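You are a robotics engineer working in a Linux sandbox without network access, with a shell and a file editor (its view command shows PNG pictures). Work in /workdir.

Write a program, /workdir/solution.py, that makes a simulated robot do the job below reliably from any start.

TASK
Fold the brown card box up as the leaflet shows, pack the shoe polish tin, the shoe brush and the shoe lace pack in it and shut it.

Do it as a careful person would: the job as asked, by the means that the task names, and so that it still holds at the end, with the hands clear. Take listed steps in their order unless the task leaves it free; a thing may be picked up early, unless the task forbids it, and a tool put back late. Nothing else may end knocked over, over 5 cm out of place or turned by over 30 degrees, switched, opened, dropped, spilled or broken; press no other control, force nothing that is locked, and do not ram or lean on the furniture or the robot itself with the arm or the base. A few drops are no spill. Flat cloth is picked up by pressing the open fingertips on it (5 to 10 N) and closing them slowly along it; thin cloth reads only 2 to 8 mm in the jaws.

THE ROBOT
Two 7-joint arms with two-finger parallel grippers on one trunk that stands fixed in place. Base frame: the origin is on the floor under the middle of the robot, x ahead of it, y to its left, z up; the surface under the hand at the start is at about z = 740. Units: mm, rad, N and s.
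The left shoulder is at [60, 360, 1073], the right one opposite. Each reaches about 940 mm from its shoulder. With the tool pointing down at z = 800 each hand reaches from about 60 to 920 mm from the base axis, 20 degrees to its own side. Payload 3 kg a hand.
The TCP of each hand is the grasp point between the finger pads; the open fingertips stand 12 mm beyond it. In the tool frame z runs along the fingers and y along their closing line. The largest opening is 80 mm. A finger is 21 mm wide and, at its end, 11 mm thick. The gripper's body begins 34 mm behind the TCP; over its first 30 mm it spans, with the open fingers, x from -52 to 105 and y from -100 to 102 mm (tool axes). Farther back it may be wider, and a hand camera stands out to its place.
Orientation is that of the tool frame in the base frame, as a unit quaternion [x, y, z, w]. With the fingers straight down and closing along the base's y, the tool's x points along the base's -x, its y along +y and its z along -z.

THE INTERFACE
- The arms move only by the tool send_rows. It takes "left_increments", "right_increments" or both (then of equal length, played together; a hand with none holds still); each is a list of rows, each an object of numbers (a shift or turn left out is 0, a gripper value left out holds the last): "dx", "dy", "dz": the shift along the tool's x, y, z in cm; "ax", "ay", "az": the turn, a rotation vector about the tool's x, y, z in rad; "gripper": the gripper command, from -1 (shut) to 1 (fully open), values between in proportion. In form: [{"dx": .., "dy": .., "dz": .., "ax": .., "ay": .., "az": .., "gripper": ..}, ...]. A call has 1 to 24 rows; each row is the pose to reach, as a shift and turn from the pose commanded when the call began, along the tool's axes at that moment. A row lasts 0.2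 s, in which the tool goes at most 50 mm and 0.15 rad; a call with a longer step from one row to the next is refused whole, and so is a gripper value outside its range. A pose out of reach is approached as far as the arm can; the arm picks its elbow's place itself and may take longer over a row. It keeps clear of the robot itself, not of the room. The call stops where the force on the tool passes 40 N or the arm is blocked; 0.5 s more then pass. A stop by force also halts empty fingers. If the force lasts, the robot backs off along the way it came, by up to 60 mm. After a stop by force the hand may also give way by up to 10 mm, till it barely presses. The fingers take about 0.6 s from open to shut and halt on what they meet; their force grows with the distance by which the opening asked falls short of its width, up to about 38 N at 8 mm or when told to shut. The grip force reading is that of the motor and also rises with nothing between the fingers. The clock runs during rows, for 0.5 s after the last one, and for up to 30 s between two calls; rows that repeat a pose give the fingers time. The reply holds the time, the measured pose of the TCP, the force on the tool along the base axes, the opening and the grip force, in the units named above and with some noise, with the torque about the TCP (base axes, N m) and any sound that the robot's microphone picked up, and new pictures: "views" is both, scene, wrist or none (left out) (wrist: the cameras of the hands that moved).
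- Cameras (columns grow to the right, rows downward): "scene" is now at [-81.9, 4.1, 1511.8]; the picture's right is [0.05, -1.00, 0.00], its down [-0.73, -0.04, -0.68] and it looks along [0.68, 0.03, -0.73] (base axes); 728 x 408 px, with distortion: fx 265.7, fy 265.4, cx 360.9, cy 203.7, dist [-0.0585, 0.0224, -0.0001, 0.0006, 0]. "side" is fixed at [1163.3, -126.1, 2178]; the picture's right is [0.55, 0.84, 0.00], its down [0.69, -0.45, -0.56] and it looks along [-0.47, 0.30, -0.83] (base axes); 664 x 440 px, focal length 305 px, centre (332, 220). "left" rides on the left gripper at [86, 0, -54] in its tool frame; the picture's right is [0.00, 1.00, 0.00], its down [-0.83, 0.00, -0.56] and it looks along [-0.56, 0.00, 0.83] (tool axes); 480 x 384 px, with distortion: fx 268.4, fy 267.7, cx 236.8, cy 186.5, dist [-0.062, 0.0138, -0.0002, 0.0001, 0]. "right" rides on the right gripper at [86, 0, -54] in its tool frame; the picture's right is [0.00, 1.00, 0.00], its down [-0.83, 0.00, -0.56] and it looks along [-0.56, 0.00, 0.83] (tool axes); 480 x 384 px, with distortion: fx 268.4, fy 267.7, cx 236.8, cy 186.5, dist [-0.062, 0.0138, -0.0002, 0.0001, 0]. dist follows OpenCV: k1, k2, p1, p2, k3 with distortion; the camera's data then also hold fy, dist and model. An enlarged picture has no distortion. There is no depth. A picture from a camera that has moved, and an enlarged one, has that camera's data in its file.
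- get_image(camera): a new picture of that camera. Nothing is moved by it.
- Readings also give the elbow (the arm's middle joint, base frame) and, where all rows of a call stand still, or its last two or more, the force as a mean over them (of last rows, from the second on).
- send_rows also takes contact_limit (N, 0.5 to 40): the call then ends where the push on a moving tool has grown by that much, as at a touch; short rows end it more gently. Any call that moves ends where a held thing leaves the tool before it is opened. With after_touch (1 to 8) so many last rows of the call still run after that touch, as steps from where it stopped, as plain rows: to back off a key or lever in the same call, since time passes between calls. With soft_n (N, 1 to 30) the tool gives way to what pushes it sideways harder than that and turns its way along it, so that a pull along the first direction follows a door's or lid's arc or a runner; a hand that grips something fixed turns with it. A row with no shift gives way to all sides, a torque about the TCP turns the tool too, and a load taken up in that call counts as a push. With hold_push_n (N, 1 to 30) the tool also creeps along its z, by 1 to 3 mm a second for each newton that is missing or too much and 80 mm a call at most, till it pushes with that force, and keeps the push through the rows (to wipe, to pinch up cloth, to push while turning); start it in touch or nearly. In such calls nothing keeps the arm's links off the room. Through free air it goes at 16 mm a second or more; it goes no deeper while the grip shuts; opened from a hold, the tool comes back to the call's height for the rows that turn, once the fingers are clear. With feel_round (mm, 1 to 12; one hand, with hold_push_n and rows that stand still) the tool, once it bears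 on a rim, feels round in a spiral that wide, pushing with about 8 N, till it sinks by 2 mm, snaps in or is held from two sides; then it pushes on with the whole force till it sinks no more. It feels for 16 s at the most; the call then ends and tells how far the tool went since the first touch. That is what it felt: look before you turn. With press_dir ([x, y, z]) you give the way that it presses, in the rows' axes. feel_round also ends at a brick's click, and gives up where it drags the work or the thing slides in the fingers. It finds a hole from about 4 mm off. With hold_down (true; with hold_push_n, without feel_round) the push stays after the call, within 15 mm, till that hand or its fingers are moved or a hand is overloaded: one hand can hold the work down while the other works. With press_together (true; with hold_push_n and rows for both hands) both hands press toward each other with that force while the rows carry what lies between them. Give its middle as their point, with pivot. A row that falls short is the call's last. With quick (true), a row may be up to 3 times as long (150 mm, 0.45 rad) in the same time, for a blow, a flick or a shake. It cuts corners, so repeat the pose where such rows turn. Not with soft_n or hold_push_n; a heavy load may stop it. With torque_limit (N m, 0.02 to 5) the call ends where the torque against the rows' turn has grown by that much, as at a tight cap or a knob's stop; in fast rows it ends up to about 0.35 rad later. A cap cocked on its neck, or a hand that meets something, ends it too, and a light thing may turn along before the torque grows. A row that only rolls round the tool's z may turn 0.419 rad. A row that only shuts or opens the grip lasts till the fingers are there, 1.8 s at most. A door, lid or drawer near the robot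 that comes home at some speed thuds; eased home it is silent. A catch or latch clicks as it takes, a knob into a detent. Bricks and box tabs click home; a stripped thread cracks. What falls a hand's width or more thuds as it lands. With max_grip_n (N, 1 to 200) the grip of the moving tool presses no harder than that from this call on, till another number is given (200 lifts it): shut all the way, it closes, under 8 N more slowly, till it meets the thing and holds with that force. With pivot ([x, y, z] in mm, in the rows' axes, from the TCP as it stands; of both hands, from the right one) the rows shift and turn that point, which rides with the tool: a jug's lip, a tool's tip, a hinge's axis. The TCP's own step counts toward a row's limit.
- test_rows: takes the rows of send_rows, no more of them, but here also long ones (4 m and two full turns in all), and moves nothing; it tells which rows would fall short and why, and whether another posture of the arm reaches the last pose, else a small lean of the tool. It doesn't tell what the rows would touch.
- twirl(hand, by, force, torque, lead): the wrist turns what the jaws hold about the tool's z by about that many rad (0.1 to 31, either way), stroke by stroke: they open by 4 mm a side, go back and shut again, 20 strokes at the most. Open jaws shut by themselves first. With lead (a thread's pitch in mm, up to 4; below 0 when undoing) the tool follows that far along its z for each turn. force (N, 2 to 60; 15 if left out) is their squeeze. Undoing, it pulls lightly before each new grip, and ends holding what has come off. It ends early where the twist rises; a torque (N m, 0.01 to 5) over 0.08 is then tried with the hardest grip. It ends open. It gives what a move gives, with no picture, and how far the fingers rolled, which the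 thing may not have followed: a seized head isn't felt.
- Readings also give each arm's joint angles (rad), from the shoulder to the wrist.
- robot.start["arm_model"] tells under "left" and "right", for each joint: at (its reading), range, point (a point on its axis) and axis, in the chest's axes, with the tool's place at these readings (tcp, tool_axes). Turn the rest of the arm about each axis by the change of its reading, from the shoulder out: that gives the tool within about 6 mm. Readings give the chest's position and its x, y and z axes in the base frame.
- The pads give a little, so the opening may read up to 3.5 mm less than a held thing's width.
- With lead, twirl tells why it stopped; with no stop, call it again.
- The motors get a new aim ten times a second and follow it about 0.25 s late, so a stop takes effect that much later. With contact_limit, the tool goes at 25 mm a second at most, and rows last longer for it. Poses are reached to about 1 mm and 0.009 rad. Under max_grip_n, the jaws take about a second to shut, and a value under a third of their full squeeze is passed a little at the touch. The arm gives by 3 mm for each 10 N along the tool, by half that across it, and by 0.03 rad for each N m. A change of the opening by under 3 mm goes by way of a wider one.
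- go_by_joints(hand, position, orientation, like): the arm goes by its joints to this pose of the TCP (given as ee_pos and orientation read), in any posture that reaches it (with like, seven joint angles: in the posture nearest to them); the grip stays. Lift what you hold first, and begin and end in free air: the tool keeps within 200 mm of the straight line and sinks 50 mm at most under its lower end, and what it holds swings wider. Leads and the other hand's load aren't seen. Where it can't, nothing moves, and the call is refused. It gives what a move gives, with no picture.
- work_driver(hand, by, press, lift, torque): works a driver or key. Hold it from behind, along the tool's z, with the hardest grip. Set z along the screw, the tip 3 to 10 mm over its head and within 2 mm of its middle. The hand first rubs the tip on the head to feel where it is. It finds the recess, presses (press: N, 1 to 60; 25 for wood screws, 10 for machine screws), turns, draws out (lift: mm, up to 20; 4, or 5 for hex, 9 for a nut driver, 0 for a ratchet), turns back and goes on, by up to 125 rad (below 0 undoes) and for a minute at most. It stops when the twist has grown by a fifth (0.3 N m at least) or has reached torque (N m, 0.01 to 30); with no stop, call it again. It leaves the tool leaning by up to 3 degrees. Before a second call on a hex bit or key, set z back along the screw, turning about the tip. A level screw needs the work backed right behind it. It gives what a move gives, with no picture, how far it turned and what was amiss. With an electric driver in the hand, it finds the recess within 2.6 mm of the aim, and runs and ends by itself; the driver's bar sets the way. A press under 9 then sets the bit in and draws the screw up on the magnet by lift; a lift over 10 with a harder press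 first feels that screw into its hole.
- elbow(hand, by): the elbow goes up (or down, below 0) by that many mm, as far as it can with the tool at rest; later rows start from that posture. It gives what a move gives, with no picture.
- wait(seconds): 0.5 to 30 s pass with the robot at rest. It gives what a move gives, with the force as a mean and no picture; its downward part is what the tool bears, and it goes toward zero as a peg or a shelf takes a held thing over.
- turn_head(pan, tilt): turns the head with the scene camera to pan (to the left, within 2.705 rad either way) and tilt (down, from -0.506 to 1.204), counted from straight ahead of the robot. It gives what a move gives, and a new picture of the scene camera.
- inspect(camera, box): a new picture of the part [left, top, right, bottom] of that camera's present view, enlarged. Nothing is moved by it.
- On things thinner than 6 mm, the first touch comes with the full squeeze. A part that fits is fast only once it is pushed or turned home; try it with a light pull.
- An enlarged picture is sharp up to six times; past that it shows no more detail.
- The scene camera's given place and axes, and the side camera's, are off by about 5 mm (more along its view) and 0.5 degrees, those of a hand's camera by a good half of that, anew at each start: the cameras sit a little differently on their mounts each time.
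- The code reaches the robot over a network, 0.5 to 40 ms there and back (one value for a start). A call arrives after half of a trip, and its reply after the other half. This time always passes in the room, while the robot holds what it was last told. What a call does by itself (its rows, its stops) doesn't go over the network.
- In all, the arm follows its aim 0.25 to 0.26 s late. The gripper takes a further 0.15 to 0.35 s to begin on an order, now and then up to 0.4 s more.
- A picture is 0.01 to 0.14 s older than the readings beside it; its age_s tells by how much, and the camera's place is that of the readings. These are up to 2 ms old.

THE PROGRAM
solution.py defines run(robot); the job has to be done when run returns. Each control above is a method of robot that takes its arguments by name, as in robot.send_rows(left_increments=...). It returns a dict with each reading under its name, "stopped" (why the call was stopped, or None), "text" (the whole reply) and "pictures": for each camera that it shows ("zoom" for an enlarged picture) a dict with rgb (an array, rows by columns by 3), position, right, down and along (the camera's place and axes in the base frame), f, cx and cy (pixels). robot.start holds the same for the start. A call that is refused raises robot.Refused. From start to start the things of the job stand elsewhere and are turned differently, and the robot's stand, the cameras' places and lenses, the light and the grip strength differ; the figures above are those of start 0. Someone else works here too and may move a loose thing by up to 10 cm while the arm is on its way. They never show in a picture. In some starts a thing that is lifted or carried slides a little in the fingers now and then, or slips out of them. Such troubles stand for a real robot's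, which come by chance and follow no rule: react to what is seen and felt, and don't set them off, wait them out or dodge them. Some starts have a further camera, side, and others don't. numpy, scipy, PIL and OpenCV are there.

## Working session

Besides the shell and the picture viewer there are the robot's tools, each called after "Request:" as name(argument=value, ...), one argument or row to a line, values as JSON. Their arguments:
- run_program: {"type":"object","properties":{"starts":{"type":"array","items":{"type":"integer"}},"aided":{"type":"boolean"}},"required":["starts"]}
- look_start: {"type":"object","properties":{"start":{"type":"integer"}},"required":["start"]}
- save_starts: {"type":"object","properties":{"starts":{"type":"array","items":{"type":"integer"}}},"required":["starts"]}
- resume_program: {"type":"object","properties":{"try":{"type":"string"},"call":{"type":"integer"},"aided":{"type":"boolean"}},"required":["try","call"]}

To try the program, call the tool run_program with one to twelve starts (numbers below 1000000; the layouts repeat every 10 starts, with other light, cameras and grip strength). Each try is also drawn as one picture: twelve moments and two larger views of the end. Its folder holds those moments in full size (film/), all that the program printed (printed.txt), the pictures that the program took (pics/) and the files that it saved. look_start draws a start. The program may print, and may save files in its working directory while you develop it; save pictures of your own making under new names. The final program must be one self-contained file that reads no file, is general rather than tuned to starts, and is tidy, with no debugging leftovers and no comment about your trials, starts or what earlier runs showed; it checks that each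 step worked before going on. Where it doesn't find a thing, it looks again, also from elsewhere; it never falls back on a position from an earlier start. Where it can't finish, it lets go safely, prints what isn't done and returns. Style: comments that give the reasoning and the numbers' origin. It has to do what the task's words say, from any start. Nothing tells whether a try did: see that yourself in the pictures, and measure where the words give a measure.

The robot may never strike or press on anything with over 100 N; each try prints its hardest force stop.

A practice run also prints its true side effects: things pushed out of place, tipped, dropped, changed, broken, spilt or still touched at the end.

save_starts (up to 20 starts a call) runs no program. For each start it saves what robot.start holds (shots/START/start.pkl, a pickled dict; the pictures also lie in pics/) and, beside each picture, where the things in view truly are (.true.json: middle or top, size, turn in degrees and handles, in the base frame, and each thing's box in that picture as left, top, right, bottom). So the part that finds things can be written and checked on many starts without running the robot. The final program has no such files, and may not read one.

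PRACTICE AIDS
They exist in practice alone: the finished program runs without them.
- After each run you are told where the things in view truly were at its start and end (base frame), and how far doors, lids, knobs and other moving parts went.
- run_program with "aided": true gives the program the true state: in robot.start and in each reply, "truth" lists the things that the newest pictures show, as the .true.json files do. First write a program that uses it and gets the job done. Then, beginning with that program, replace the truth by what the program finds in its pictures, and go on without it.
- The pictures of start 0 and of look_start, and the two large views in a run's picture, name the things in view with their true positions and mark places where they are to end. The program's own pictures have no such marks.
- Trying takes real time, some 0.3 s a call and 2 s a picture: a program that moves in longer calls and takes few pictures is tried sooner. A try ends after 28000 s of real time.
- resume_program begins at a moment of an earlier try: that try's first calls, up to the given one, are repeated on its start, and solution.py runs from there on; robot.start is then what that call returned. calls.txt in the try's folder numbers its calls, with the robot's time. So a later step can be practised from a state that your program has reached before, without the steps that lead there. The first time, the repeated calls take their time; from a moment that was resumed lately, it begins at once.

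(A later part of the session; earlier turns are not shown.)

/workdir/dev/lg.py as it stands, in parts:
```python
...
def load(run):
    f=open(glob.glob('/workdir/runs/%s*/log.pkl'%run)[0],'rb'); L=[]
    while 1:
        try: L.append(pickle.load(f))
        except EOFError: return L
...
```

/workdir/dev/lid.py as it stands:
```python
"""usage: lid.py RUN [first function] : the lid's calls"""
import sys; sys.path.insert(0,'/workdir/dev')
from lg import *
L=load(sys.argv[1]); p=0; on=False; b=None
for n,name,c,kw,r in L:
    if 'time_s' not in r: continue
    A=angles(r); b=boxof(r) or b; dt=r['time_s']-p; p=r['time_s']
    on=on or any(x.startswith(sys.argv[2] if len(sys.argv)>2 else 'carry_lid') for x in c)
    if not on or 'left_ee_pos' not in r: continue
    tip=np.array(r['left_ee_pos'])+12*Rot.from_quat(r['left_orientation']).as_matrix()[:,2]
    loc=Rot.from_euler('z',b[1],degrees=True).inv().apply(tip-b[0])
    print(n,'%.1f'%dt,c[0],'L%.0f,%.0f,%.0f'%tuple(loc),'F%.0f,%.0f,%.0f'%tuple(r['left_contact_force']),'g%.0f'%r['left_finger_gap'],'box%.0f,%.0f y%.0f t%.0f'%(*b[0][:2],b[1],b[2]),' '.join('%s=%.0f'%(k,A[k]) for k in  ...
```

```bash
cd /workdir; python3 - <<'E'
import sys; sys.path.insert(0,'dev')
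from lg import *
L=load('072_start110')
for n,name,c,kw,r in L:
    if n in (279,280,281):
        print(n,c[0],r['text'][:1500]); print([ (round(x['gripper'],4)) for x in kw.get('left_increments',[])])
for run in ('067_start112','067_start117','067_start107','070_start112','068_start107'):
    print('==',run)
    import subprocess
    print(subprocess.run('python3 dev/lid.py %s | head -12'%run,shell=True,capture_output=True,text=True).stdout)
E
cat dev/v2/m_walls.py | sed -n 1,80p
```

```text
279 side_look:2 time_s: 662.8
left_ee_pos: [649.7, 20.0, 893.8]
left_orientation: [0.704, 0.709, -0.038, -0.038]
left_contact_force: [-0.5, 0.6, 1.3]
left_mean force: [-0.13, 0.11, 1.27]
left_torque: [-0.02, 0.01, 0.02]
left_finger_gap: 37.4
left_finger_force: 0.5
left_joint angles: [0.389, 0.654, 0.148, 1.571, -0.042, 1.016, -1.028]
left_elbow: [293.1, 248.3, 1276.3]
right_ee_pos: [670.6, -156.9, 854.2]
right_orientation: [0.58, 0.534, 0.401, -0.466]
right_contact_force: [-0.5, 0.0, -0.5]
right_mean force: [-0.59, 0.15, -0.39]
right_torque: [0.01, 0.02, 0.03]
right_finger_gap: 79.8
right_finger_force: 0.0
right_joint angles: [-0.042, 0.771, 0.087, 1.768, 1.382, 1.325, 0.744]
right_elbow: [342.5, -365.7, 1245.7]
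right joints allow a turn about the tool's z of: [1.222, -4.363]
chest position: [-0.2, -0.0, 1072.9]
chest axes: [[1.0, 0.0, 0.0], [0.0, 1.0, 0.0], [0.0, 0.0, 1.0]]
head pan, tilt: [-0.005, 0.791]
[]
280 carry_lid:3 time_s: 669.2
left_ee_pos: [605.7, 19.8, 862.9]
left_orientation: [0.702, 0.71, -0.037, -0.035]
left_contact_force: [0.1, 0.0, 0.7]
left_torque: [0.01, 0.0, -0.02]
left_finger_gap: 27.7
left_finger_force: 1.2
left_joint angles: [0.403, 0.592, 0.159, 1.773, -0.044, 0.867, -0.991]
left_elbow: [277.4, 248.8, 1288.3]
right_ee_pos: [670.5, -157.0, 854.3]
right_orientation: [0.58, 0.534, 0.401, -0.466]
right_contact_force: [0.0, -0.4, -0.1]
right_torque: [-0.02, 0.02, 0.03]
right_finger_gap: 79.8
right_finger_force: 0.0
right_joint angles: [-0.042, 0.771, 0.087, 1.768, 1.382, 1.325, 0.744]
right_elbow: [342.5, -365.7, 1245.7]
left joints allow a turn about the tool's z of: [3.142, -3.665]
chest position: [-0.2, -0.0, 1072.9]
chest axes: [[1.0, 0.0, 0.0], [0.0, 1.0, 0.0], [0.0, 0.0, 1.0]]
head pan, tilt: [-0.005, 0.791]
[-0.075, -0.075, -0.075, -0.075, -0.075, -0.075, -0.075, -0.075, -0.075, -0.075, -0.075, -0.075]
281 carry_lid:3 time_s: 670.8
left_ee_pos: [588.3, 19.8, 847.6]
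left_orientation: [0.7, 0.706, 0.078, 0.078]
left_contact_force: [-0.3, 0.5, 10.4]
left_torque: [0.28, -0.28, -0.02]
left_finger_gap: 37.5
left_finger_force: 2.3
left_joint angles: [0.576, 0.503, -0.002, 2.049, -0.295, 0.419, -0.728]
left_elbow: [250.7, 241.1, 1309.9]
right_ee_pos: [670.3, -157.0, 854.4]
right_orientation: [0.58, 0.534, 0.401, -0.466]
right_contact_force: [-0.6, -0.4, 0.4]
right_torque: [-0.01, 0.02, 0.0]
right_finger_gap: 79.8
right_finger_force: 0.1
right_joint angles: [-0.042, 0.771, 0.087, 1.768, 1.382, 1.325, 0.744]
right_elbow: [342.5, -365.7, 1245.7]
left joints allow a turn about the tool's z of: [3.316, -3.665]
chest position: [-0.4, -0.0, 1072.9]
chest axes: [[1.0, 0.0001, 0.0002], [-0.0001, 1.0, 0.0], [-0.0002, 0.0, 1.0]]
head pan, tilt: [-0.005, 0.791]
[-0.075, -0.075, -0.075, -0.075, -0.075]
== 067_start112
265 7.5 carry_lid:3 L11,-2,111 F-1,0,1 g37 box593,2 y3 t0 bW=92 Lid=18 tuck=123 LLidw=87 RLidw=90 
266 1.1 side_look:2 L11,-1,111 F-0,0,1 g37 box593,2 y3 t0 bW=92 Lid=18 tuck=124 LLidw=87 RLidw=90 
267 2.7 carry_lid:3 L-15,-1,77 F-0,-0,2 g37 box593,3 y3 t0 bW=92 Lid=54 tuck=125 LLidw=88 RLidw=90 
268 1.1 carry_lid:3 L-19,-2,67 F-1,1,1 g37 box593,2 y3 t0 bW=92 Lid=65 tuck=123 LLidw=88 RLidw=90 
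269 1.3 carry_lid:3 L-25,-2,64 F-0,-1,5 g39 box592,2 y2 t0 bW=92 Lid=75 tuck=111 LLidw=88 RLidw=90 
270 1.3 carry_lid:3 L-28,-5,64 F-0,-1,-0 g37 box595,6 y3 t0 bW=89 Lid=83 tuck=94 LLidw=89 RLidw=90 stopped in row 3 (left hand): the force on the too
271 2.0 press_lid:3 L-28,-6,62 F-0,0,1 g37 box595,6 y3 t0 bW=89 Lid=85 tuck=93 LLidw=89 RLidw=90 
272 1.9 press_lid:3 L-29,-7,60 F-0,-1,1 g37 box596,7 y3 t0 bW=89 Lid=87 tuck=92 LLidw=89 RLidw=90 
273 1.9 press_lid:3 L-29,-7,58 F-0,0,1 g36 box596,7 y3 t0 bW=89 Lid=89 tuck=90 LLidw=89 RLidw=90 
274 2.6 press_lid:3 L-30,-6,55 F1,0,2 g37 box595,6 y3 t0 bW=89 Lid=92 tuck=87 LLidw=89 RLidw=90 
275 4.6 press_lid:6 L-30,-6,55 F-0,-1,2 g37 box595,6 y3 t0 bW=90 Lid=93 tuck=87 LLidw=89 RLidw=90 
276 2.5 press_lid:7 L-29,-7,95 F-0,-0,-0 g36 box595,6 y3 t0 bW=90 Lid=93 tuck=87 LLidw=89 RLidw=90 

== 067_start117
252 6.5 carry_lid:3 L3,-4,112 F1,0,1 g37 box600,15 y-3 t0 bW=88 Lid=30 tuck=112 LLidw=90 RLidw=87 
253 1.1 side_look:2 L4,-4,112 F-0,-0,4 g37 box600,15 y-3 t0 bW=88 Lid=30 tuck=112 LLidw=90 RLidw=87 
254 2.4 carry_lid:3 L-18,-5,80 F-0,2,2 g37 box602,16 y1 t0 bW=88 Lid=60 tuck=114 LLidw=90 RLidw=88 
255 1.1 carry_lid:3 L-24,-6,68 F-1,0,1 g37 box603,15 y1 t0 bW=88 Lid=70 tuck=110 LLidw=90 RLidw=88 
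256 1.3 carry_lid:3 L-30,-4,62 F1,-0,1 g37 box601,15 y1 t0 bW=88 Lid=82 tuck=94 LLidw=90 RLidw=88 
257 1.1 carry_lid:3 L-32,-5,58 F-0,0,0 g37 box601,15 y1 t0 bW=88 Lid=93 tuck=86 LLidw=90 RLidw=89 
258 2.0 press_lid:3 L-32,-4,56 F-1,0,3 g36 box601,15 y1 t0 bW=88 Lid=94 tuck=85 LLidw=90 RLidw=89 
259 1.9 press_lid:3 L-32,-5,56 F-2,1,7 g36 box602,15 y1 t0 bW=88 Lid=94 tuck=85 LLidw=90 RLidw=89 
260 4.5 press_lid:6 L-32,-5,56 F-2,1,6 g36 box602,15 y1 t0 bW=88 Lid=94 tuck=85 LLidw=90 RLidw=89 
261 2.5 press_lid:7 L-32,-5,93 F0,0,-0 g37 box602,15 y1 t0 bW=88 Lid=94 tuck=85 LLidw=90 RLidw=89 
262 1.0 press_lid:8 L-31,-7,151 F-0,-1,0 g37 box602,15 y1 t0 Lid=94 tuck=85 LLidw=90 RLidw=89 
263 1.7 is_shut:3 L-22,212,149 F-0,-0,1 g0 box602,15 y1 t0 LLidw=90 RLidw=89 

== 067_start107
253 7.4 carry_lid:3 L3,-2,111 F0,-0,1 g37 box591,11 y-2 t0 bW=88 Lid=31 tuck=112 LLidw=85 RLidw=86 
254 1.1 side_look:2 L3,-2,111 F-0,0,1 g37 box591,11 y-2 t0 bW=88 Lid=30 tuck=112 LLidw=85 RLidw=86 
255 3.1 carry_lid:3 L-18,-3,79 F0,1,0 g38 box592,12 y-1 t0 bW=88 Lid=59 tuck=116 LLidw=88 RLidw=88 
256 1.1 carry_lid:3 L-23,-3,68 F0,1,2 g38 box593,12 y0 t0 bW=88 Lid=69 tuck=112 LLidw=88 RLidw=88 
257 1.3 carry_lid:3 L-29,-4,63 F0,-0,1 g37 box591,12 y0 t0 bW=89 Lid=80 tuck=95 LLidw=88 RLidw=88 
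258 1.1 carry_lid:3 L-29,-4,57 F-0,0,-0 g37 box590,12 y0 t0 bW=89 Lid=93 tuck=86 LLidw=89 RLidw=89 
259 1.9 press_lid:3 L-29,-3,56 F-0,-0,2 g36 box590,12 y0 t0 bW=89 Lid=93 tuck=86 LLidw=89 RLidw=89 
260 1.9 press_lid:3 L-29,-3,56 F-1,2,6 g36 box590,12 y0 t0 bW=89 Lid=94 tuck=86 LLidw=89 RLidw=89 
261 4.5 press_lid:6 L-28,-3,56 F-1,1,6 g36 box590,12 y0 t0 bW=89 Lid=94 tuck=86 LLidw=89 RLidw=89 
262 2.5 press_lid:7 L-29,-4,94 F0,-0,0 g37 box590,12 y0 t0 bW=89 Lid=94 tuck=86 LLidw=89 RLidw=89 
263 1.0 press_lid:8 L-29,-4,153 F1,0,-1 g37 box590,12 y0 t0 Lid=94 tuck=86 LLidw=89 RLidw=89 
264 1.7 is_shut:3 L-22,211,150 F0,0,1 g0 box590,12 y0 t0 LLidw=89 RLidw=89 

== 070_start112
263 10.7 carry_lid:3 L-131,-87,88 F0,0,0 g37 box727,-32 y-55 t0 bW=91 Lid=22 tuck=-0 RLidw=1 
264 1.6 lower_:6 L-145,-107,92 F1,0,1 g80 box727,-32 y-55 t0 bW=91 Lid=22 tuck=-0 LLidw=-1 RLidw=1 
265 1.1 lower_:6 L-150,-112,81 F-0,0,-0 g80 box727,-32 y-55 t0 bW=91 Lid=22 tuck=-0 LLidw=-1 RLidw=1 
266 1.1 lower_:6 L-153,-117,69 F-0,0,0 g80 box727,-32 y-55 t0 bW=91 Lid=22 tuck=-0 LLidw=-1 RLidw=1 
267 4.5 lower_:7 L-153,-117,69 F0,-0,0 g80 box727,-32 y-55 t0 bW=91 Lid=22 tuck=-0 LLidw=-1 RLidw=1 
270 2.6 shut_lid:10 L-153,-117,136 F0,0,0 g80 box727,-32 y-55 t0 bW=91 Lid=22 tuck=-0 RLidw=1 
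271 1.8 look_at_lid:2 L-312,35,147 F-0,1,-0 g0 box727,-32 y-55 t0 bW=91 Lid=22 tuck=-0 LLidw=-1 RLidw=1 
272 1.3 look_at_lid:6 L-312,35,147 F0,-1,-1 g0 box727,-32 y-55 t0 bW=91 Lid=22 tuck=-0 LLidw=-1 RLidw=1 
273 8.7 look_at_lid:5 L-210,101,109 F1,-0,-0 g80 box727,-32 y-55 t0 bW=91 Lid=22 tuck=-0 LLidw=-1 RLidw=1 
274 0.7 look_at_lid:5 L-184,117,105 F-1,-0,1 g80 box727,-32 y-55 t0 bW=91 Lid=22 tuck=-0 RLidw=1 
275 1.3 look_at_lid:6 L-215,75,110 F-0,0,1 g80 box727,-32 y-55 t0 bW=91 Lid=22 tuck=-0 LLidw=-1 RLidw=1 

== 068_start107



# --------------------------------------------------------------------------------------------- front and back wall

PITCH = 36.0  # the right hand points this far forward at the table's edge, to reach under the card


def press(arms, hand, touch, depth):
    """Holds the card down: lands slowly where the fingertips just touch it, and aims depth mm deeper. The arm is a
    spring of about 2 N/mm, so under 1 N/mm means that the hand has no hold."""
    arms.move(12, **{hand: shifted(touch, [0, 0, 4])})
    for _ in range(3):
        if arms.attempt(2, **{hand: shifted(touch, [0, 0, -depth])}) and arms.force(hand)[2] > depth:
            return
    raise Stopped('the %s hand gets no hold on the card' % hand)


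def base_hold(box, h):
    """The left fingers on the base, leaning so that their camera is out of the right hand's way."""
    return box.pose(14, 44, h, -180, (-14, 0), 44)


def flap_hold(box, hand, h):
    """The fingers on the far end of a side flap, from where the hand is clear of the walls and the lid."""
    s = SIDE[hand]
    return box.pose(0, 172 * s, h, -90 * s, (0, -10 * s), 64)


def edge_finger(box, u, h):
    """The right hand's shut fingers at the right end of the front wall, away from the left hand."""
    return box.pose(u, -66, h, 0, (PITCH, 0))


def way_under(box):
    """Round the front wall's overhanging edge to below it."""
    return [box.pose(-116, -120, 60, 0, (15, 0)), edge_finger(box, -116, -24)]


def under_edge(box, crease, length, angle):
    """The finger's upper face, 16 mm from its end, bears the edge of the card that turns about the crease at u."""
    edge = [crease, 0] + length * ray(180 - angle)
    return edge_finger(box, *(edge + 16 * ray(-max(90 - PITCH, angle)) - 10.5 * ray(PITCH)))


def against_front(box, angle, r=38):
    """The fingertip on the outside of the front wall, r from its crease. Past the angle at which the wall lies
    square to the finger, the tip's other corner takes over."""
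    touch = [-48.5, 1] + r * ray(180 - angle) - ray(90 - angle)
    return edge_finger(box, *(touch - 10.5 * ray(PITCH) * np.clip(4 * sind(angle + PITCH), -1, 1)))


def crease_back(arms, box):
    """Breaks the back wall's crease while the blank is flat: the left hand holds the back wall down and the right
    lifts all that lies before it to 56 degrees. Laid down again, the lid stands some 23 degrees off the table,
    room for a finger. The left hand stays on the base, for the blank would now rock over on to its lid."""
    def hold(h):
        return box.pose(68, 36, h, -180, (-20, 0), 56)
    lift = partial(under_edge, box, 48.5, 149)
    arms.move(left=[hold(70), hold(20)], right=way_under(box))
    press(arms, 'left', hold(4.5), 7)
    arms.move(15, right=[lift(angle) for angle in (-2, 10, 25, 40, 56)])
    arms.wait(2.5)
    arms.move(20, right=[lift(42), lift(30), lift(20), shifted(lift(20), box.frame @ [-35, 0, -5])])
    arms.move(20, left=[hold(45), base_hold(box, 45)])
    press(arms, 'left', base_hold(box, 4), 7.5)


def raise_front(arms, box):
    """Lifts the front wall and pushes it over till its ears' edges meet the side flaps, at about 140 degrees."""
    arms.move(right=way_under(box))
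    if arms.force('left')[2] < 7:
        press(arms, 'left', base_hold(box, 4), 7.5)
    arms.move(8, right=[under_edge(box, -48.5, 52, angle) for angle in (0, 20, 40, 55)]
              + [against_front(box, angle) for angle in (75, 90, 105, 122)])
    for angle in range(134, 147, 3):
        arms.move(5, right=[against_front(box, angle)] * 3)
        if np.linalg.norm(arms.force('right')) > 3:  # the crease alone takes 2 N
            break
    arms.wait(3)
    arms.move(12, right=[against_front(box, angle, 40) for angle in (120, 100, 65)])
```

```bash
cd /workdir; for r in 072_start114 072_start115; do echo == $r; python3 dev/lid.py $r look_at_lid | cut -c1-150 | head -48; grep -a "look_at_lid\|side_look\|check_fl" runs/$r/dev.txt | cut -c1-260; done
```

```text
== 072_start114
273 1.8 look_at_lid:2 L-17,210,150 F0,1,-0 g0 box589,10 y2 t0 tuck=63 LLidw=89 RLidw=92 
274 1.3 look_at_lid:6 L-17,210,150 F-0,-0,-0 g0 box589,10 y2 t0 Lid=11 LLidw=89 RLidw=92 
276 9.0 reopen:8 L93,176,110 F0,0,0 g80 box589,10 y2 t0 LLidw=89 RLidw=92 
277 0.8 reopen:8 L122,164,106 F-1,1,-1 g80 box589,10 y2 t0 Lid=11 LLidw=89 RLidw=92 
278 1.9 reopen:9 L99,101,131 F-0,-0,-0 g80 box589,10 y2 t0 Lid=11 tuck=63 LLidw=89 RLidw=92 
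279 3.2 reopen:10 L57,55,124 F0,-0,-0 g80 box591,10 y1 t0 Lid=7 tuck=63 LLidw=134 RLidw=134 
280 4.1 reopen:11 L30,54,119 F0,0,0 g11 box593,9 y2 t0 Lid=12 tuck=63 LLidw=156 RLidw=154 
281 1.5 reopen:13 L37,56,120 F-0,-1,-0 g13 box593,7 y2 t0 Lid=6 tuck=63 LLidw=150 RLidw=155 
282 0.9 reopen:13 L41,56,120 F1,0,0 g13 box596,7 y2 t0 Lid=2 tuck=63 LLidw=152 RLidw=157 
283 0.9 reopen:13 L47,55,122 F0,-0,1 g13 box596,8 y2 t3 Lid=2 tuck=63 LLidw=154 RLidw=160 
284 3.0 reopen:15 L41,55,122 F1,0,-0 g13 box600,10 y0 t0 bW=90 Lid=3 tuck=63 LLidw=159 RLidw=160 
285 1.6 leave_wing:2 L37,55,122 F0,-1,-1 g80 box600,10 y0 t0 bW=90 Lid=4 tuck=63 LLidw=90 RLidw=161 
286 1.5 leave_wing:3 L52,165,110 F0,-1,1 g80 box600,10 y0 t0 bW=90 Lid=4 tuck=63 LLidw=90 RLidw=161 
287 5.3 reopen:17 L-42,183,193 F-1,-1,-0 g50 box601,10 y0 t0 bW=90 Lid=4 tuck=63 LLidw=90 RLidw=160 
288 2.7 reopen:17 L59,4,210 F0,-0,0 g50 box601,11 y-1 t0 bW=90 Lid=4 tuck=63 LLidw=90 RLidw=160 
290 1.3 wedge_tuck:3 L73,3,203 F1,-0,-0 g60 box601,11 y-1 t0 bW=90 Lid=4 tuck=63 LLidw=90 RLidw=160 
291 3.1 wedge_tuck:4 L48,2,142 F-0,-0,2 g60 box601,11 y-1 t1 bW=90 Lid=7 tuck=91 LLidw=90 RLidw=163 
292 1.4 wedge_tuck:5 L37,1,144 F-1,-0,0 g37 box602,11 y-1 t0 bW=90 Lid=6 tuck=89 LLidw=90 RLidw=162 
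293 1.6 leave_wing:2 L37,1,144 F-1,-0,0 g37 box602,11 y-1 t0 bW=90 Lid=6 tuck=89 LLidw=90 RLidw=102 
294 1.5 leave_wing:3 L36,1,144 F-1,0,1 g37 box603,10 y0 t0 bW=90 Lid=8 tuck=87 LLidw=90 RLidw=93 
295 5.3 check_flaps:4 L34,1,144 F-0,1,1 g37 box605,10 y1 t0 bW=90 Lid=9 tuck=85 LLidw=90 RLidw=93 
296 0.7 check_flaps:4 L34,1,144 F-0,1,0 g37 box605,10 y1 t0 bW=90 Lid=9 tuck=85 LLidw=90 RLidw=93 
297 4.9 check_flaps:5 L33,1,144 F-0,-0,2 g37 box606,9 y1 t0 bW=90 Lid=10 tuck=84 LLidw=90 RLidw=93 
298 1.3 side_look:2 L33,2,144 F-1,1,1 g37 box606,9 y1 t0 bW=90 Lid=10 tuck=83 LLidw=90 RLidw=93 
299 11.5 carry_lid:3 L-14,1,112 F1,-0,0 g37 box606,9 y2 t0 bW=92 Lid=36 tuck=88 LLidw=90 RLidw=93 
300 1.2 side_look:2 L-14,1,112 F0,-1,1 g37 box606,9 y2 t0 bW=92 Lid=36 tuck=88 LLidw=90 RLidw=93 
301 3.2 carry_lid:3 L-30,1,80 F-0,-0,1 g37 box620,11 y2 t0 bW=92 Lid=60 tuck=98 LLidw=90 RLidw=93 
302 1.1 carry_lid:3 L-32,-0,78 F-2,-0,3 g37 box621,11 y2 t0 bW=92 Lid=62 tuck=93 LLidw=90 RLidw=93 stopped in row 3 (left hand): the force on the too
303 2.9 shut_lid:10 L-40,-1,143 F-1,0,0 g53 box602,10 y2 t0 Lid=32 tuck=63 LLidw=90 RLidw=93 
304 2.1 look_at_lid:2 L-32,214,150 F1,-1,-1 g0 box602,10 y2 t0 LLidw=90 RLidw=93 
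305 1.4 look_at_lid:6 L-32,214,150 F-0,0,1 g0 box602,10 y2 t0 Lid=32 LLidw=90 RLidw=93 
307 9.8 reopen:8 L91,175,109 F1,0,1 g80 box602,10 y2 t0 LLidw=90 RLidw=93 
308 1.5 reopen:8 L120,165,108 F-1,-0,-1 g80 box602,10 y2 t0 LLidw=90 RLidw=93 
309 3.3 reopen:9 L62,102,141 F-1,0,-1 g80 box602,10 y2 t0 Lid=32 LLidw=90 RLidw=93 
310 3.1 reopen:10 L29,53,119 F-0,1,-0 g80 box602,9 y2 t0 Lid=26 tuck=63 LLidw=133 RLidw=132 
311 3.6 reopen:11 L0,53,105 F0,1,1 g14 box610,11 y1 t0 Lid=36 tuck=63 LLidw=155 RLidw=151 
312 1.7 reopen:13 L15,53,113 F-0,1,1 g13 box611,10 y3 t0 Lid=23 tuck=63 LLidw=157 RLidw=154 
313 1.1 reopen:13 L30,52,117 F-1,-0,-0 g13 box611,11 y3 t2 Lid=13 tuck=63 LLidw=158 RLidw=155 
314 1.2 reopen:13 L44,51,119 F1,1,-1 g13 box612,12 y2 t8 Lid=11 tuck=63 LLidw=165 RLidw=162 
315 3.7 reopen:15 L52,50,119 F-1,1,1 g13 box604,12 y2 t3 bW=92 Lid=-4 tuck=63 LLidw=157 RLidw=149 
316 1.6 leave_wing:2 L44,51,120 F-1,0,0 g80 box608,11 y3 t0 bW=92 Lid=-3 tuck=63 LLidw=100 RLidw=154 
317 1.5 leave_wing:3 L64,161,110 F0,0,0 g80 box609,12 y3 t0 bW=92 Lid=-2 tuck=63 LLidw=92 RLidw=154 
318 5.4 reopen:17 L-31,182,191 F-1,1,0 g50 box610,13 y2 t0 bW=91 Lid=-1 tuck=63 LLidw=92 RLidw=155 
319 2.7 reopen:17 L60,-5,212 F0,-0,0 g50 box610,14 y2 t0 bW=91 Lid=-1 tuck=63 LLidw=92 RLidw=154 
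321 1.3 wedge_tuck:3 L76,-4,202 F0,-0,1 g60 box610,14 y2 t0 bW=91 Lid=-1 tuck=63 LLidw=92 RLidw=154 
322 3.1 wedge_tuck:4 L51,-6,141 F-0,-1,3 g60 box611,14 y2 t0 bW=91 Lid=2 tuck=97 LLidw=92 RLidw=158 
323 1.3 wedge_tuck:5 L39,-5,143 F-0,0,2 g37 box612,14 y2 t0 bW=91 Lid=3 tuck=94 LLidw=92 RLidw=158 
324 1.6 leave_wing:2 L39,-5,143 F-0,0,2 g37 box612,14 y2 t0 bW=91 Lid=3 tuck=95 LLidw=92 RLidw=96 
[270] t632 ['side_look:2', 'recentred:3'] 0.9s box [592.   10.9] y-1.1 q0.78 err [-1.  -0.1] -0.1 fW=86(?) bW=84(83) Lid=0(4) tuck=100(98) LfE=89(?) LbE=89(89) LoW=90(?) LWt=90(90) LiW=90(?) LLidw=91(89) RfE=89(?) RbE=89(89) RoW=90(89) RWt=90(87) RiW=90(92) RL
[270] t632 ['check_flaps:7', 'shut_lid:7'] 6.9s box [592.2  11.4] y-0.8 q0.74 err [-0.8  0.4] 0.2 fW=86(?) bW=84(83) Lid=0(4) tuck=102(98) LfE=89(?) LbE=89(89) LoW=90(?) LWt=90(90) LiW=90(?) LLidw=91(89) RfE=89(?) RbE=89(89) RoW=90(89) RWt=90(87) RiW=90(92) RL
[274] t654 ['look_at_lid:8', 'shut_lid:11'] 2.0s box [587.9  10. ] y1.9 q0.77 err [-1.1  0. ] 0.0 fW=86(?) bW=90(?) Lid=10(11) tuck=88(?) LfE=89(89) LbE=89(?) LoW=90(90) LWt=90(90) LiW=90(?) LLidw=91(89) RfE=89(89) RbE=89(89) RoW=90(90) RWt=90(87) RiW=90(92) R
[274] t654 ['look_at_lid:8', 'shut_lid:11'] 1.6s box [587.6  10.1] y1.9 q0.77 err [-1.4  0.1] 0.0 fW=86(?) bW=88(?) Lid=14(11) tuck=72(?) LfE=89(89) LbE=89(?) LoW=90(90) LWt=90(90) LiW=90(?) LLidw=91(89) RfE=89(89) RbE=89(89) RoW=90(90) RWt=90(87) RiW=90(92) R
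[298] t711 ['side_look:2', 'recentred:3'] 1.1s box [605.8   9.6] y0.2 q0.55 err [-0.2  0.6] -0.8 fW=86(?) bW=84(90) Lid=0(10) tuck=100(83) LfE=89(?) LbE=89(89) LoW=90(?) LWt=90(90) LiW=90(?) LLidw=91(90) RfE=89(?) RbE=89(89) RoW=90(90) RWt=90(87) RiW=90(92) RL
[298] t711 ['check_flaps:7', 'shut_lid:7'] 6.9s box [605.5  10.2] y0.6 q0.56 err [-0.5  1.2] -0.4 fW=86(?) bW=84(90) Lid=0(10) tuck=34(83) LfE=89(?) LbE=89(89) LoW=90(?) LWt=90(90) LiW=90(?) LLidw=91(90) RfE=89(?) RbE=89(89) RoW=90(90) RWt=90(87) RiW=90(92) RL
[300] t724 ['side_look:2', 'recentred:3'] 0.9s box [605.2   8.8] y1.6 q0.67 err [-0.8 -0.2] -0.4 fW=86(86) bW=91(92) Lid=25(36) tuck=116(88) LfE=89(89) LbE=89(?) LoW=90(?) LWt=90(90) LiW=90(89) LLidw=91(90) RfE=89(?) RbE=89(?) RoW=90(?) RWt=90(87) RiW=90(92) R
[305] t734 ['look_at_lid:8', 'shut_lid:11'] 2.4s box [600.5   9.4] y2.1 q0.75 err [-1.5 -0.6] 0.1 fW=86(?) bW=90(?) Lid=35(32) tuck=88(?) LfE=89(89) LbE=89(?) LoW=90(90) LWt=90(90) LiW=90(?) LLidw=91(90) RfE=89(89) RbE=89(89) RoW=90(90) RWt=90(87) RiW=90(92) R
[305] t734 ['look_at_lid:8', 'shut_lid:11'] 1.9s box [600.4   9.4] y2.1 q0.66 err [-1.6 -0.6] 0.0 fW=86(?) bW=88(?) Lid=38(32) tuck=72(?) LfE=89(89) LbE=89(?) LoW=90(90) LWt=90(90) LiW=90(?) LLidw=91(90) RfE=89(89) RbE=89(89) RoW=90(90) RWt=90(87) RiW=90(92) R
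[329] t796 ['side_look:2', 'recentred:3'] 0.8s box [614.3  14.4] y1.9 q0.62 err [-1.7 -0.6] -0.1 fW=86(?) bW=84(91) Lid=0(6) tuck=100(92) LfE=89(?) LbE=89(89) LoW=90(?) LWt=90(90) LiW=90(?) LLidw=91(92) RfE=89(?) RbE=89(89) RoW=90(90) RWt=90(87) RiW=90(92) RLi
[329] t796 ['check_flaps:7', 'shut_lid:7'] 6.6s box [614.3  14.9] y1.9 q0.63 err [-1.7 -0.1] -0.1 fW=86(?) bW=84(91) Lid=0(6) tuck=19(92) LfE=89(?) LbE=89(89) LoW=90(?) LWt=90(90) LiW=90(?) LLidw=91(92) RfE=89(?) RbE=89(89) RoW=90(90) RWt=90(87) RiW=90(92) RLi
[332] t809 ['look_at_lid:8', 'shut_lid:11'] 2.2s box [614.9  14.5] y2.0 q0.69 err [-1.1 -0.5] -0.0 fW=86(?) bW=90(?) Lid=85(10) tuck=88(63) LfE=89(89) LbE=89(?) LoW=90(?) LWt=90(90) LiW=90(?) LLidw=91(92) RfE=89(89) RbE=89(89) RoW=90(90) RWt=90(87) RiW=90(92) 
[332] t809 ['look_at_lid:8', 'shut_lid:11'] 1.5s box [614.9  14.4] y2.4 q0.69 err [-1.1 -0.6] 0.4 fW=86(?) bW=88(?) Lid=15(10) tuck=72(63) LfE=89(89) LbE=89(?) LoW=90(?) LWt=90(90) LiW=90(?) LLidw=91(92) RfE=89(89) RbE=89(89) RoW=90(90) RWt=90(87) RiW=90(92) R
== 072_start115
262 2.5 look_at_lid:2 L26,173,150 F0,0,-1 g0 box592,33 y16 t0 bW=91 Lid=19 tuck=68 LLidw=89 RLidw=88 
263 1.4 look_at_lid:6 L25,174,149 F1,0,-0 g0 box592,33 y16 t0 LLidw=89 RLidw=88 
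265 8.6 reopen:8 L3,208,116 F-0,0,0 g80 box592,33 y16 t0 LLidw=89 RLidw=88 
266 1.3 reopen:8 L115,167,107 F0,-0,-0 g80 box592,33 y16 t0 LLidw=89 RLidw=88 
267 3.0 reopen:9 L83,104,137 F-0,0,1 g80 box592,33 y16 t0 Lid=19 LLidw=89 RLidw=88 
268 3.1 reopen:10 L38,51,124 F-1,0,-0 g80 box597,41 y14 t0 Lid=15 tuck=68 LLidw=133 RLidw=126 
269 4.4 reopen:11 L7,43,116 F0,2,0 g42 box600,49 y11 t0 Lid=18 tuck=68 LLidw=114 RLidw=132 
270 1.0 reopen:13 L16,44,121 F0,1,5 g42 box600,49 y10 t0 Lid=10 tuck=67 LLidw=114 RLidw=133 
271 1.0 reopen:13 L26,45,125 F0,-0,10 g42 box600,49 y10 t1 Lid=3 tuck=67 LLidw=116 RLidw=134 
272 0.9 reopen:13 L36,46,127 F0,-1,15 g41 box601,49 y11 t2 Lid=-4 tuck=67 LLidw=116 RLidw=131 
273 3.7 reopen:15 L37,44,127 F1,-0,14 g41 box600,50 y11 t2 bW=91 Lid=-3 tuck=67 LLidw=116 RLidw=132 
274 1.1 leave_wing:2 L26,34,122 F-0,-1,-1 g80 box604,62 y12 t0 Lid=5 tuck=67 LLidw=90 RLidw=99 
275 1.7 leave_wing:3 L33,144,111 F0,-0,-1 g80 box605,63 y12 t0 bW=92 Lid=6 tuck=67 LLidw=89 RLidw=91 
276 5.4 reopen:17 L-61,155,192 F0,0,-0 g50 box604,64 y12 t0 bW=92 Lid=6 tuck=67 LLidw=89 RLidw=88 
277 2.7 reopen:17 L49,-21,213 F0,-0,0 g50 box604,65 y12 t0 bW=92 Lid=6 tuck=67 LLidw=89 RLidw=88 
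279 1.4 wedge_tuck:3 L65,-20,204 F-0,0,1 g60 box604,65 y12 t0 bW=92 Lid=6 tuck=67 LLidw=89 RLidw=88 
280 3.1 wedge_tuck:4 L42,-22,142 F-1,-1,1 g61 box604,65 y12 t0 bW=92 Lid=7 tuck=87 LLidw=89 RLidw=88 
281 1.4 wedge_tuck:5 L24,-24,143 F-0,0,0 g38 box609,65 y14 t0 bW=92 Lid=11 tuck=81 LLidw=89 RLidw=88 
282 1.6 leave_wing:2 L24,-24,143 F0,0,1 g37 box609,65 y14 t0 bW=92 Lid=11 tuck=81 LLidw=89 RLidw=88 
283 1.6 leave_wing:3 L24,-24,143 F-1,1,1 g37 box609,65 y14 t0 bW=92 Lid=11 tuck=80 LLidw=89 RLidw=88 
284 5.7 check_flaps:4 L24,-24,143 F-0,-1,2 g37 box609,65 y14 t0 bW=91 Lid=12 tuck=78 LLidw=89 RLidw=88 
285 0.7 check_flaps:4 L24,-24,143 F-0,0,1 g38 box609,65 y14 t0 bW=91 Lid=12 tuck=78 LLidw=89 RLidw=88 
286 5.0 check_flaps:5 L24,-24,143 F-0,-0,0 g38 box609,65 y14 t0 bW=91 Lid=13 tuck=77 LLidw=89 RLidw=88 
287 1.4 side_look:2 L24,-24,143 F1,1,0 g37 box609,65 y14 t0 bW=91 Lid=13 tuck=77 LLidw=89 RLidw=88 
288 9.6 carry_lid:3 L-20,-27,111 F-0,1,1 g38 box605,65 y15 t0 bW=92 Lid=40 tuck=75 LLidw=89 RLidw=88 
289 1.1 side_look:2 L-19,-27,112 F0,2,0 g38 box605,65 y15 t0 bW=92 Lid=40 tuck=75 LLidw=89 RLidw=88 
290 3.6 carry_lid:3 L-29,-28,79 F-0,-0,2 g37 box616,71 y18 t0 bW=92 Lid=60 tuck=99 LLidw=89 RLidw=88 
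291 1.1 carry_lid:3 L-31,-28,79 F-1,1,1 g37 box617,71 y18 t0 bW=92 Lid=61 tuck=96 LLidw=89 RLidw=88 stopped in row 3 (left hand): the force on the too
292 3.0 shut_lid:10 L-34,-32,144 F0,-0,0 g53 box600,65 y11 t0 Lid=31 tuck=68 LLidw=89 RLidw=88 
293 2.2 look_at_lid:2 L-59,181,148 F-0,-1,-0 g0 box600,65 y11 t0 Lid=31 tuck=68 LLidw=89 RLidw=88 
294 1.3 look_at_lid:6 L-59,182,148 F-1,0,-0 g0 box600,65 y11 t0 LLidw=89 RLidw=88 
296 9.7 reopen:8 L93,178,107 F-1,1,0 g80 box600,65 y11 t0 LLidw=89 RLidw=88 
297 0.9 reopen:8 L121,167,104 F0,0,0 g80 box600,65 y11 t0 LLidw=89 RLidw=88 
298 2.5 reopen:9 L65,104,141 F-0,0,0 g80 box600,65 y11 t0 Lid=31 LLidw=89 RLidw=88 
299 3.2 reopen:10 L31,53,119 F0,0,-0 g80 box600,67 y11 t0 Lid=26 tuck=68 LLidw=134 RLidw=132 
300 4.1 reopen:11 L-4,52,105 F1,-1,1 g14 box614,70 y11 t0 Lid=39 tuck=68 LLidw=158 RLidw=156 
301 2.0 reopen:13 L10,51,115 F0,0,6 g7 box616,71 y13 t0 Lid=29 tuck=68 LLidw=172 RLidw=154 
302 1.2 reopen:13 L21,51,118 F-0,-1,2 g13 box618,72 y12 t0 Lid=19 tuck=68 LLidw=166 RLidw=159 
303 1.1 reopen:13 L35,51,120 F-0,-0,-0 g13 box619,73 y12 t3 Lid=13 tuck=68 LLidw=170 RLidw=165 
304 3.0 reopen:15 L32,51,120 F-1,0,1 g13 box618,76 y7 t0 bW=92 Lid=10 tuck=67 LLidw=172 RLidw=165 
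305 1.6 leave_wing:2 L28,50,120 F1,-0,0 g80 box618,75 y8 t0 bW=92 Lid=11 tuck=67 LLidw=101 RLidw=165 
306 1.6 leave_wing:3 L40,162,109 F-1,-1,1 g80 box618,75 y8 t0 bW=92 Lid=11 tuck=67 LLidw=101 RLidw=165 
307 5.3 reopen:17 L-56,175,191 F-0,0,-1 g50 box618,77 y7 t0 bW=91 Lid=11 tuck=67 LLidw=101 RLidw=164 
308 2.8 reopen:17 L51,-4,210 F0,0,-0 g50 box619,78 y6 t0 bW=91 Lid=11 tuck=67 LLidw=101 RLidw=164 
310 1.4 wedge_tuck:3 L66,-2,201 F0,1,-1 g60 box619,78 y6 t0 bW=91 Lid=11 tuck=67 LLidw=101 RLidw=163 
311 3.1 wedge_tuck:4 L40,-3,140 F-0,0,0 g60 box620,77 y6 t1 bW=91 Lid=13 tuck=84 LLidw=101 RLidw=166 
312 1.4 wedge_tuck:5 L26,-4,142 F0,0,0 g38 box624,79 y3 t0 bW=91 Lid=14 tuck=80 LLidw=101 RLidw=167 
313 1.6 leave_wing:2 L24,-6,141 F1,-0,0 g38 box625,80 y4 t0 bW=91 Lid=22 tuck=68 LLidw=101 RLidw=109 
[254] t608 ['side_look:2', 'recentred:3'] 0.2s box [591.5  -1.9] y-4.2 q0.81 err [-0.5  0.1] -0.2 fW=86(?) bW=84(84) tuck=100(100) LfE=89(?) LbE=89(89) LoW=90(?) LWt=90(90) LiW=90(?) LLidw=91(89) RfE=89(?) RbE=89(89) RoW=90(89) RWt=90(87) RiW=90(92) RLidw=89(8
[254] t608 ['check_flaps:7', 'shut_lid:7'] 3.0s box [591.5  -1.8] y-4.2 q0.83 err [-0.5  0.2] -0.2 fW=86(?) bW=84(84) tuck=100(100) LfE=89(?) LbE=89(89) LoW=90(?) LWt=90(90) LiW=90(?) LLidw=91(89) RfE=89(?) RbE=89(89) RoW=90(89) RWt=90(87) RiW=90(92) RLidw=85(
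[263] t630 ['look_at_lid:8', 'shut_lid:11'] 1.4s box [590.7  32.5] y16.9 q0.62 err [-1.3 -0.5] 1.0 fW=86(?) bW=90(?) Lid=88(?) tuck=88(?) LfE=89(89) LbE=89(89) LoW=90(90) LWt=90(90) LiW=90(90) LLidw=91(89) RfE=89(?) RbE=89(89) RoW=90(90) RWt=90(87) RiW=90(92) 
[263] t630 ['look_at_lid:8', 'shut_lid:11'] 1.0s box [589.8  32.3] y17.6 q0.69 err [-2.2 -0.7] 1.7 fW=86(?) bW=88(?) Lid=21(?) tuck=72(?) LfE=89(89) LbE=89(89) LoW=90(90) LWt=90(90) LiW=90(90) LLidw=91(89) RfE=89(?) RbE=89(89) RoW=90(90) RWt=90(87) RiW=90(92) 
[287] t690 ['side_look:2', 'recentred:3'] 0.9s box [608.4  65.5] y13.7 q0.54 err [-0.6  0.5] -0.3 fW=86(?) bW=84(91) Lid=0(13) tuck=100(77) LfE=89(?) LbE=89(?) LoW=90(?) LWt=90(90) LiW=90(?) LLidw=91(89) RfE=89(89) RbE=89(89) RoW=90(90) RWt=90(87) RiW=90(92) R
[287] t690 ['check_flaps:7', 'shut_lid:7'] 5.7s box [608.8  65.6] y14.2 q0.54 err [-0.2  0.6] 0.2 fW=86(?) bW=84(91) Lid=0(13) tuck=42(77) LfE=89(?) LbE=89(?) LoW=90(?) LWt=90(90) LiW=90(?) LLidw=91(89) RfE=89(89) RbE=89(89) RoW=90(90) RWt=90(87) RiW=90(92) RL
[289] t701 ['side_look:2', 'recentred:3'] 1.0s box [604.8  64.9] y15.4 q0.71 err [-0.2 -0.1] 0.4 fW=86(86) bW=91(92) Lid=25(40) tuck=116(75) LfE=89(?) LbE=89(?) LoW=90(?) LWt=90(?) LiW=90(?) LLidw=91(89) RfE=89(89) RbE=89(89) RoW=90(90) RWt=90(87) RiW=90(93) R
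[294] t712 ['look_at_lid:8', 'shut_lid:11'] 2.3s box [598.9  65. ] y11.5 q0.76 err [-1.1 -0. ] 0.3 fW=86(?) bW=90(?) Lid=34(?) tuck=88(?) LfE=89(89) LbE=89(?) LoW=90(90) LWt=90(90) LiW=90(90) LLidw=91(89) RfE=89(89) RbE=89(89) RoW=90(90) RWt=90(87) RiW=90(93) 
[294] t712 ['look_at_lid:8', 'shut_lid:11'] 1.8s box [579.  120.1] y21.1 q0.12 err [-21.   55.1] 9.9 fW=86(?) bW=88(?) Lid=4(?) tuck=72(?) LfE=89(89) LbE=89(?) LoW=90(90) LWt=90(90) LiW=90(90) LLidw=91(89) RfE=89(89) RbE=89(89) RoW=90(90) RWt=90(87) RiW=90(93)
[318] t773 ['side_look:2', 'recentred:3'] 1.0s box [617.9  81.9] y10.0 q0.30 err [-7.1  1.9] 6.0 fW=86(83) bW=84(91) Lid=0(22) tuck=100(68) LfE=89(?) LbE=89(?) LoW=90(?) LWt=90(90) LiW=90(?) LLidw=91(101) RfE=89(?) RbE=89(89) RoW=90(90) RWt=90(87) RiW=90(93) R
[318] t773 ['check_flaps:7', 'shut_lid:7'] 7.0s box [624.3  80.8] y3.8 q0.52 err [-0.7  0.8] -0.2 fW=86(83) bW=84(91) Lid=0(22) tuck=21(68) LfE=89(?) LbE=89(?) LoW=90(?) LWt=90(90) LiW=90(?) LLidw=91(101) RfE=89(?) RbE=89(89) RoW=90(90) RWt=90(87) RiW=90(93) R
[320] t785 ['side_look:2', 'recentred:3'] 0.8s box [622.9  79.5] y4.2 q0.72 err [-0.1 -0.5] 0.2 fW=86(83) bW=91(91) Lid=25(43) tuck=116(72) LfE=89(?) LbE=89(?) LoW=90(?) LWt=90(90) LiW=90(?) LLidw=91(101) RfE=89(89) RbE=89(?) RoW=90(90) RWt=90(87) RiW=90(93) R
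[331] t808 ['look_at_lid:8', 'shut_lid:11'] 1.9s box [574.4 188.9] y40.3 q0.30 err [-55.6 106.9] 28.9 fW=86(?) bW=90(?) Lid=107(44) tuck=88(?) LfE=89(89) LbE=89(?) LoW=90(90) LWt=90(89) LiW=90(?) LLidw=91(101) RfE=89(89) RbE=89(89) RoW=90(90) RWt=90(86) RiW=90
[331] t808 ['look_at_lid:8', 'shut_lid:11'] 1.8s box [627.3  82.4] y12.2 q0.75 err [-2.7  0.4] 0.8 fW=86(?) bW=88(?) Lid=48(44) tuck=72(?) LfE=89(89) LbE=89(?) LoW=90(90) LWt=90(89) LiW=90(?) LLidw=91(101) RfE=89(89) RbE=89(89) RoW=90(90) RWt=90(86) RiW=90(93)
```

```bash
cd /workdir; cat dev/kin.py | head -60; cat dev/chk.py | head -70
```

```text
import numpy as np, pickle
from scipy.spatial.transform import Rotation as Rot
S=pickle.load(open('/workdir/shots/0/start.pkl','rb'))
CH=np.array([0,0,1073.])
def fk(h,q):
    m=S['arm_model'][h]; R=np.eye(3); t=np.zeros(3); pts=[];axs=[]
    for i in range(7):
        p=np.array(m['point'][i]); a=np.array(m['axis'][i]); a/=np.linalg.norm(a)
        pts.append(R@p+t+CH); axs.append(R@a)
        Ri=Rot.from_rotvec(a*(q[i]-m['at'][i])).as_matrix()
        t=t+R@(p-Ri@p); R=R@Ri
    return R@np.array(m['tcp'])+t+CH, R@np.array(m['tool_axes']).T, np.array(pts), np.array(axs)
def ik(h,p,Rt,q0,n=60,pull=0.0):
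    m=S['arm_model'][h]; rg=np.array(m['range']); q=np.array(q0,float)
    for _ in range(n):
        P,R,pts,axs=fk(h,q)
        e=np.r_[(p-P)/300,Rot.from_matrix(Rt@R.T).as_rotvec()]
        J=np.vstack([np.cross(axs,P-pts).T/300,axs.T])
        Ji=J.T@np.linalg.inv(J@J.T+1e-3*np.eye(6))
        dq=Ji@e+pull*(np.eye(7)-Ji@J)@(rg.mean(1)-q)
        q=np.clip(q+dq*min(1,0.3/max(1e-9,abs(dq).max())),rg[:,0],rg[:,1])
        if np.linalg.norm(e)<1e-4: break
    return q,np.linalg.norm(e[:3])*300,np.linalg.norm(e[3:])
"""offline clearance checker: exec step code with a fake robot; expect(...) gives hinge angles (lists = per leg of next move)"""
import glob,numpy as np,cv2,sys
src=''.join(open(f).read() for f in sorted(glob.glob('/workdir/dev/v1/[a-x]_*.py')))
G={}; exec(src,G)
globals().update({k:v for k,v in G.items() if not k.startswith('__')})
AB={'fW':'front','bW':'back','Lid':'lid','tuck':'tuck'}
for S,n in(('L','left'),('R','right')):
    AB.update({S+'fE':n+' front ear',S+'bE':n+' back ear',S+'oW':n+' outer',S+'Wt':n+' top',S+'iW':n+' inner',S+'w':n+' wing'})
BA={v:k for k,v in AB.items()}; BA['base']='base'
PTS={}
for n,(p,_,_,o) in PANELS.items():
    o=np.array(o,float); g=np.mgrid[o[:,0].min():o[:,0].max():4,o[:,1].min():o[:,1].max():4].reshape(2,-1).T
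    g=[q for q in g if cv2.pointPolygonTest(o.astype(np.float32),tuple(map(float,q)),False)>0]
    for a,b in zip(o,np.roll(o,-1,0)): g+=list(np.linspace(a,b,int(np.linalg.norm(b-a)/1.5)+2))
    PTS[n]=np.c_[np.array(g),np.zeros(len(g))]
def boxes(g):
    B={'body':((-33,-104,-110),(33,104,-45)),'block':((-52,-17,-95),(-27,17,-56)),'cam':((72,-15,-88),(105,15,-56)),'arm':((31,-10,-90),(105,10,-70)),'link7':((-48,-48,-230),(48,90,-110))}
    for s,nm in((1,'+'),(-1,'-')):
        for k,(t,z0,z1) in enumerate([(10.2,-18,0),(14,-23,-20),(19,-29,-26),(25,-46,-34)]):
            y=sorted([s*g/2,s*(g/2+t)]); B[('tip' if k==0 else 'root%d'%k)+nm]=((-10.5,y[0],z0),(10.5,y[1],z1))
    return B
LAST=[0]; STATE={}; NEXT={}; TAG=['']; BOX=[None]; LIM=[4]; FING=[1.5]
def expect(hand=None,**kw):
    for k,v in kw.items():
        if k[0] in 'so' and hand: k={'left':'L','right':'R'}[hand if k[0]=='s' else OTHER[hand]]+k[1:]
        if isinstance(v,(list,tuple)): NEXT[AB[k]]=list(v)
        else: STATE[AB[k]]=v
def clear(pose,state,out,hand,where):
    box=BOX[0]; R=box.frame.T@axes(pose); t=box.frame.T@(pose.tip-box.origin); F=folded(state); B=boxes(pose.gap or 0)
    for bn,(lo,hi) in B.items():
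        c=np.array([[x,y,z] for x in(lo[0],hi[0]) for y in(lo[1],hi[1]) for z in(lo[2],hi[2])])@R.T+t
        k=(hand,bn.rstrip('123+-') if 'root' in bn else bn,'table'); d=c[:,2].min()
        if d<out.get(k,(99,))[0]: out[k]=(d,where)
    for n,P in PTS.items():
        Q=(P@F[n][0].T+F[n][1]-t)@R
        if np.abs(Q-[0,0,-100]).max(1).min()>140: continue
        for bn,(lo,hi) in B.items():
            q=np.maximum(np.array(lo)-Q,Q-np.array(hi)); d=(np.linalg.norm(np.maximum(q,0),axis=1)+np.minimum(q.max(1),0)).min()-1
            k=(hand,bn.rstrip('123+-') if 'root' in bn else bn,BA[n])
            if d<out.get(k,(99,))[0]: out[k]=(d,where)
def hands(p,q,out,where):
    if np.linalg.norm(p.tip-q.tip)>330: return
    for an,(lo,hi) in boxes(p.gap or 0).items():
        if an[:3] in('tip','roo'): continue
        P=np.stack(np.meshgrid(*[np.linspace(l,h,max(2,int((h-l)/12))) for l,h in zip(lo,hi)]),-1).reshape(-1,3)
        Q=(P@axes(p).T+p.tip-q.tip)@axes(q)
        for bn,(l2,h2) in boxes(q.gap or 0).items():
            e=np.maximum(np.array(l2)-Q,Q-np.array(h2)); d=(np.linalg.norm(np.maximum(e,0),axis=1)+np.minimum(e.max(1),0)).min()-10
            k=('H','hand','hand-10')
            if d<out.get(k,(99,))[0]: out[k]=(d,where+an+'/'+bn)
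class Fake(Arms):
    def __init__(s,aim): s.aim=aim; s.robot=s; s.n=0; s.reply={'stopped':None,'text':''}
    def wait(s,*a,**k): return s.reply
    def views(s): return [None]
    def force(s,h): return np.array([0,0,30.])
    def gap(s,h): return s.aim[h].gap
    def measured(s,h,gap=None): return s.aim[h]
    def grip(s,h,gap,**k): s.move(**{h:s.aim[h]._replace(gap=gap)}); return gap
    def attempt(s,step=40,**given):
        import inspect
        fr=[f for f in inspect.stack()[1:] if f.function not in('grip','press','move','visit')][0]
        ways={h:([w] if isinstance(w,Pose) else list(w)) for h,w in given.items() if h in SIDE}; out={}
        legs=max(map(len,ways.values()))
        for leg in range(legs):
            new={**STATE,**{k:v[min(leg,len(v)-1)] for k,v in NEXT.items()}}
            old=dict(s.aim)
            for h,w in ways.items():
                goal=w[min(leg,len(w)-1)]; n=min(8,s.steps(s.aim[h],goal,6))
                for k in range(1,n+1):
                    st={q:STATE.get(q,0)+(new[q]-STATE.get(q,0))*k/n for q in new}
```

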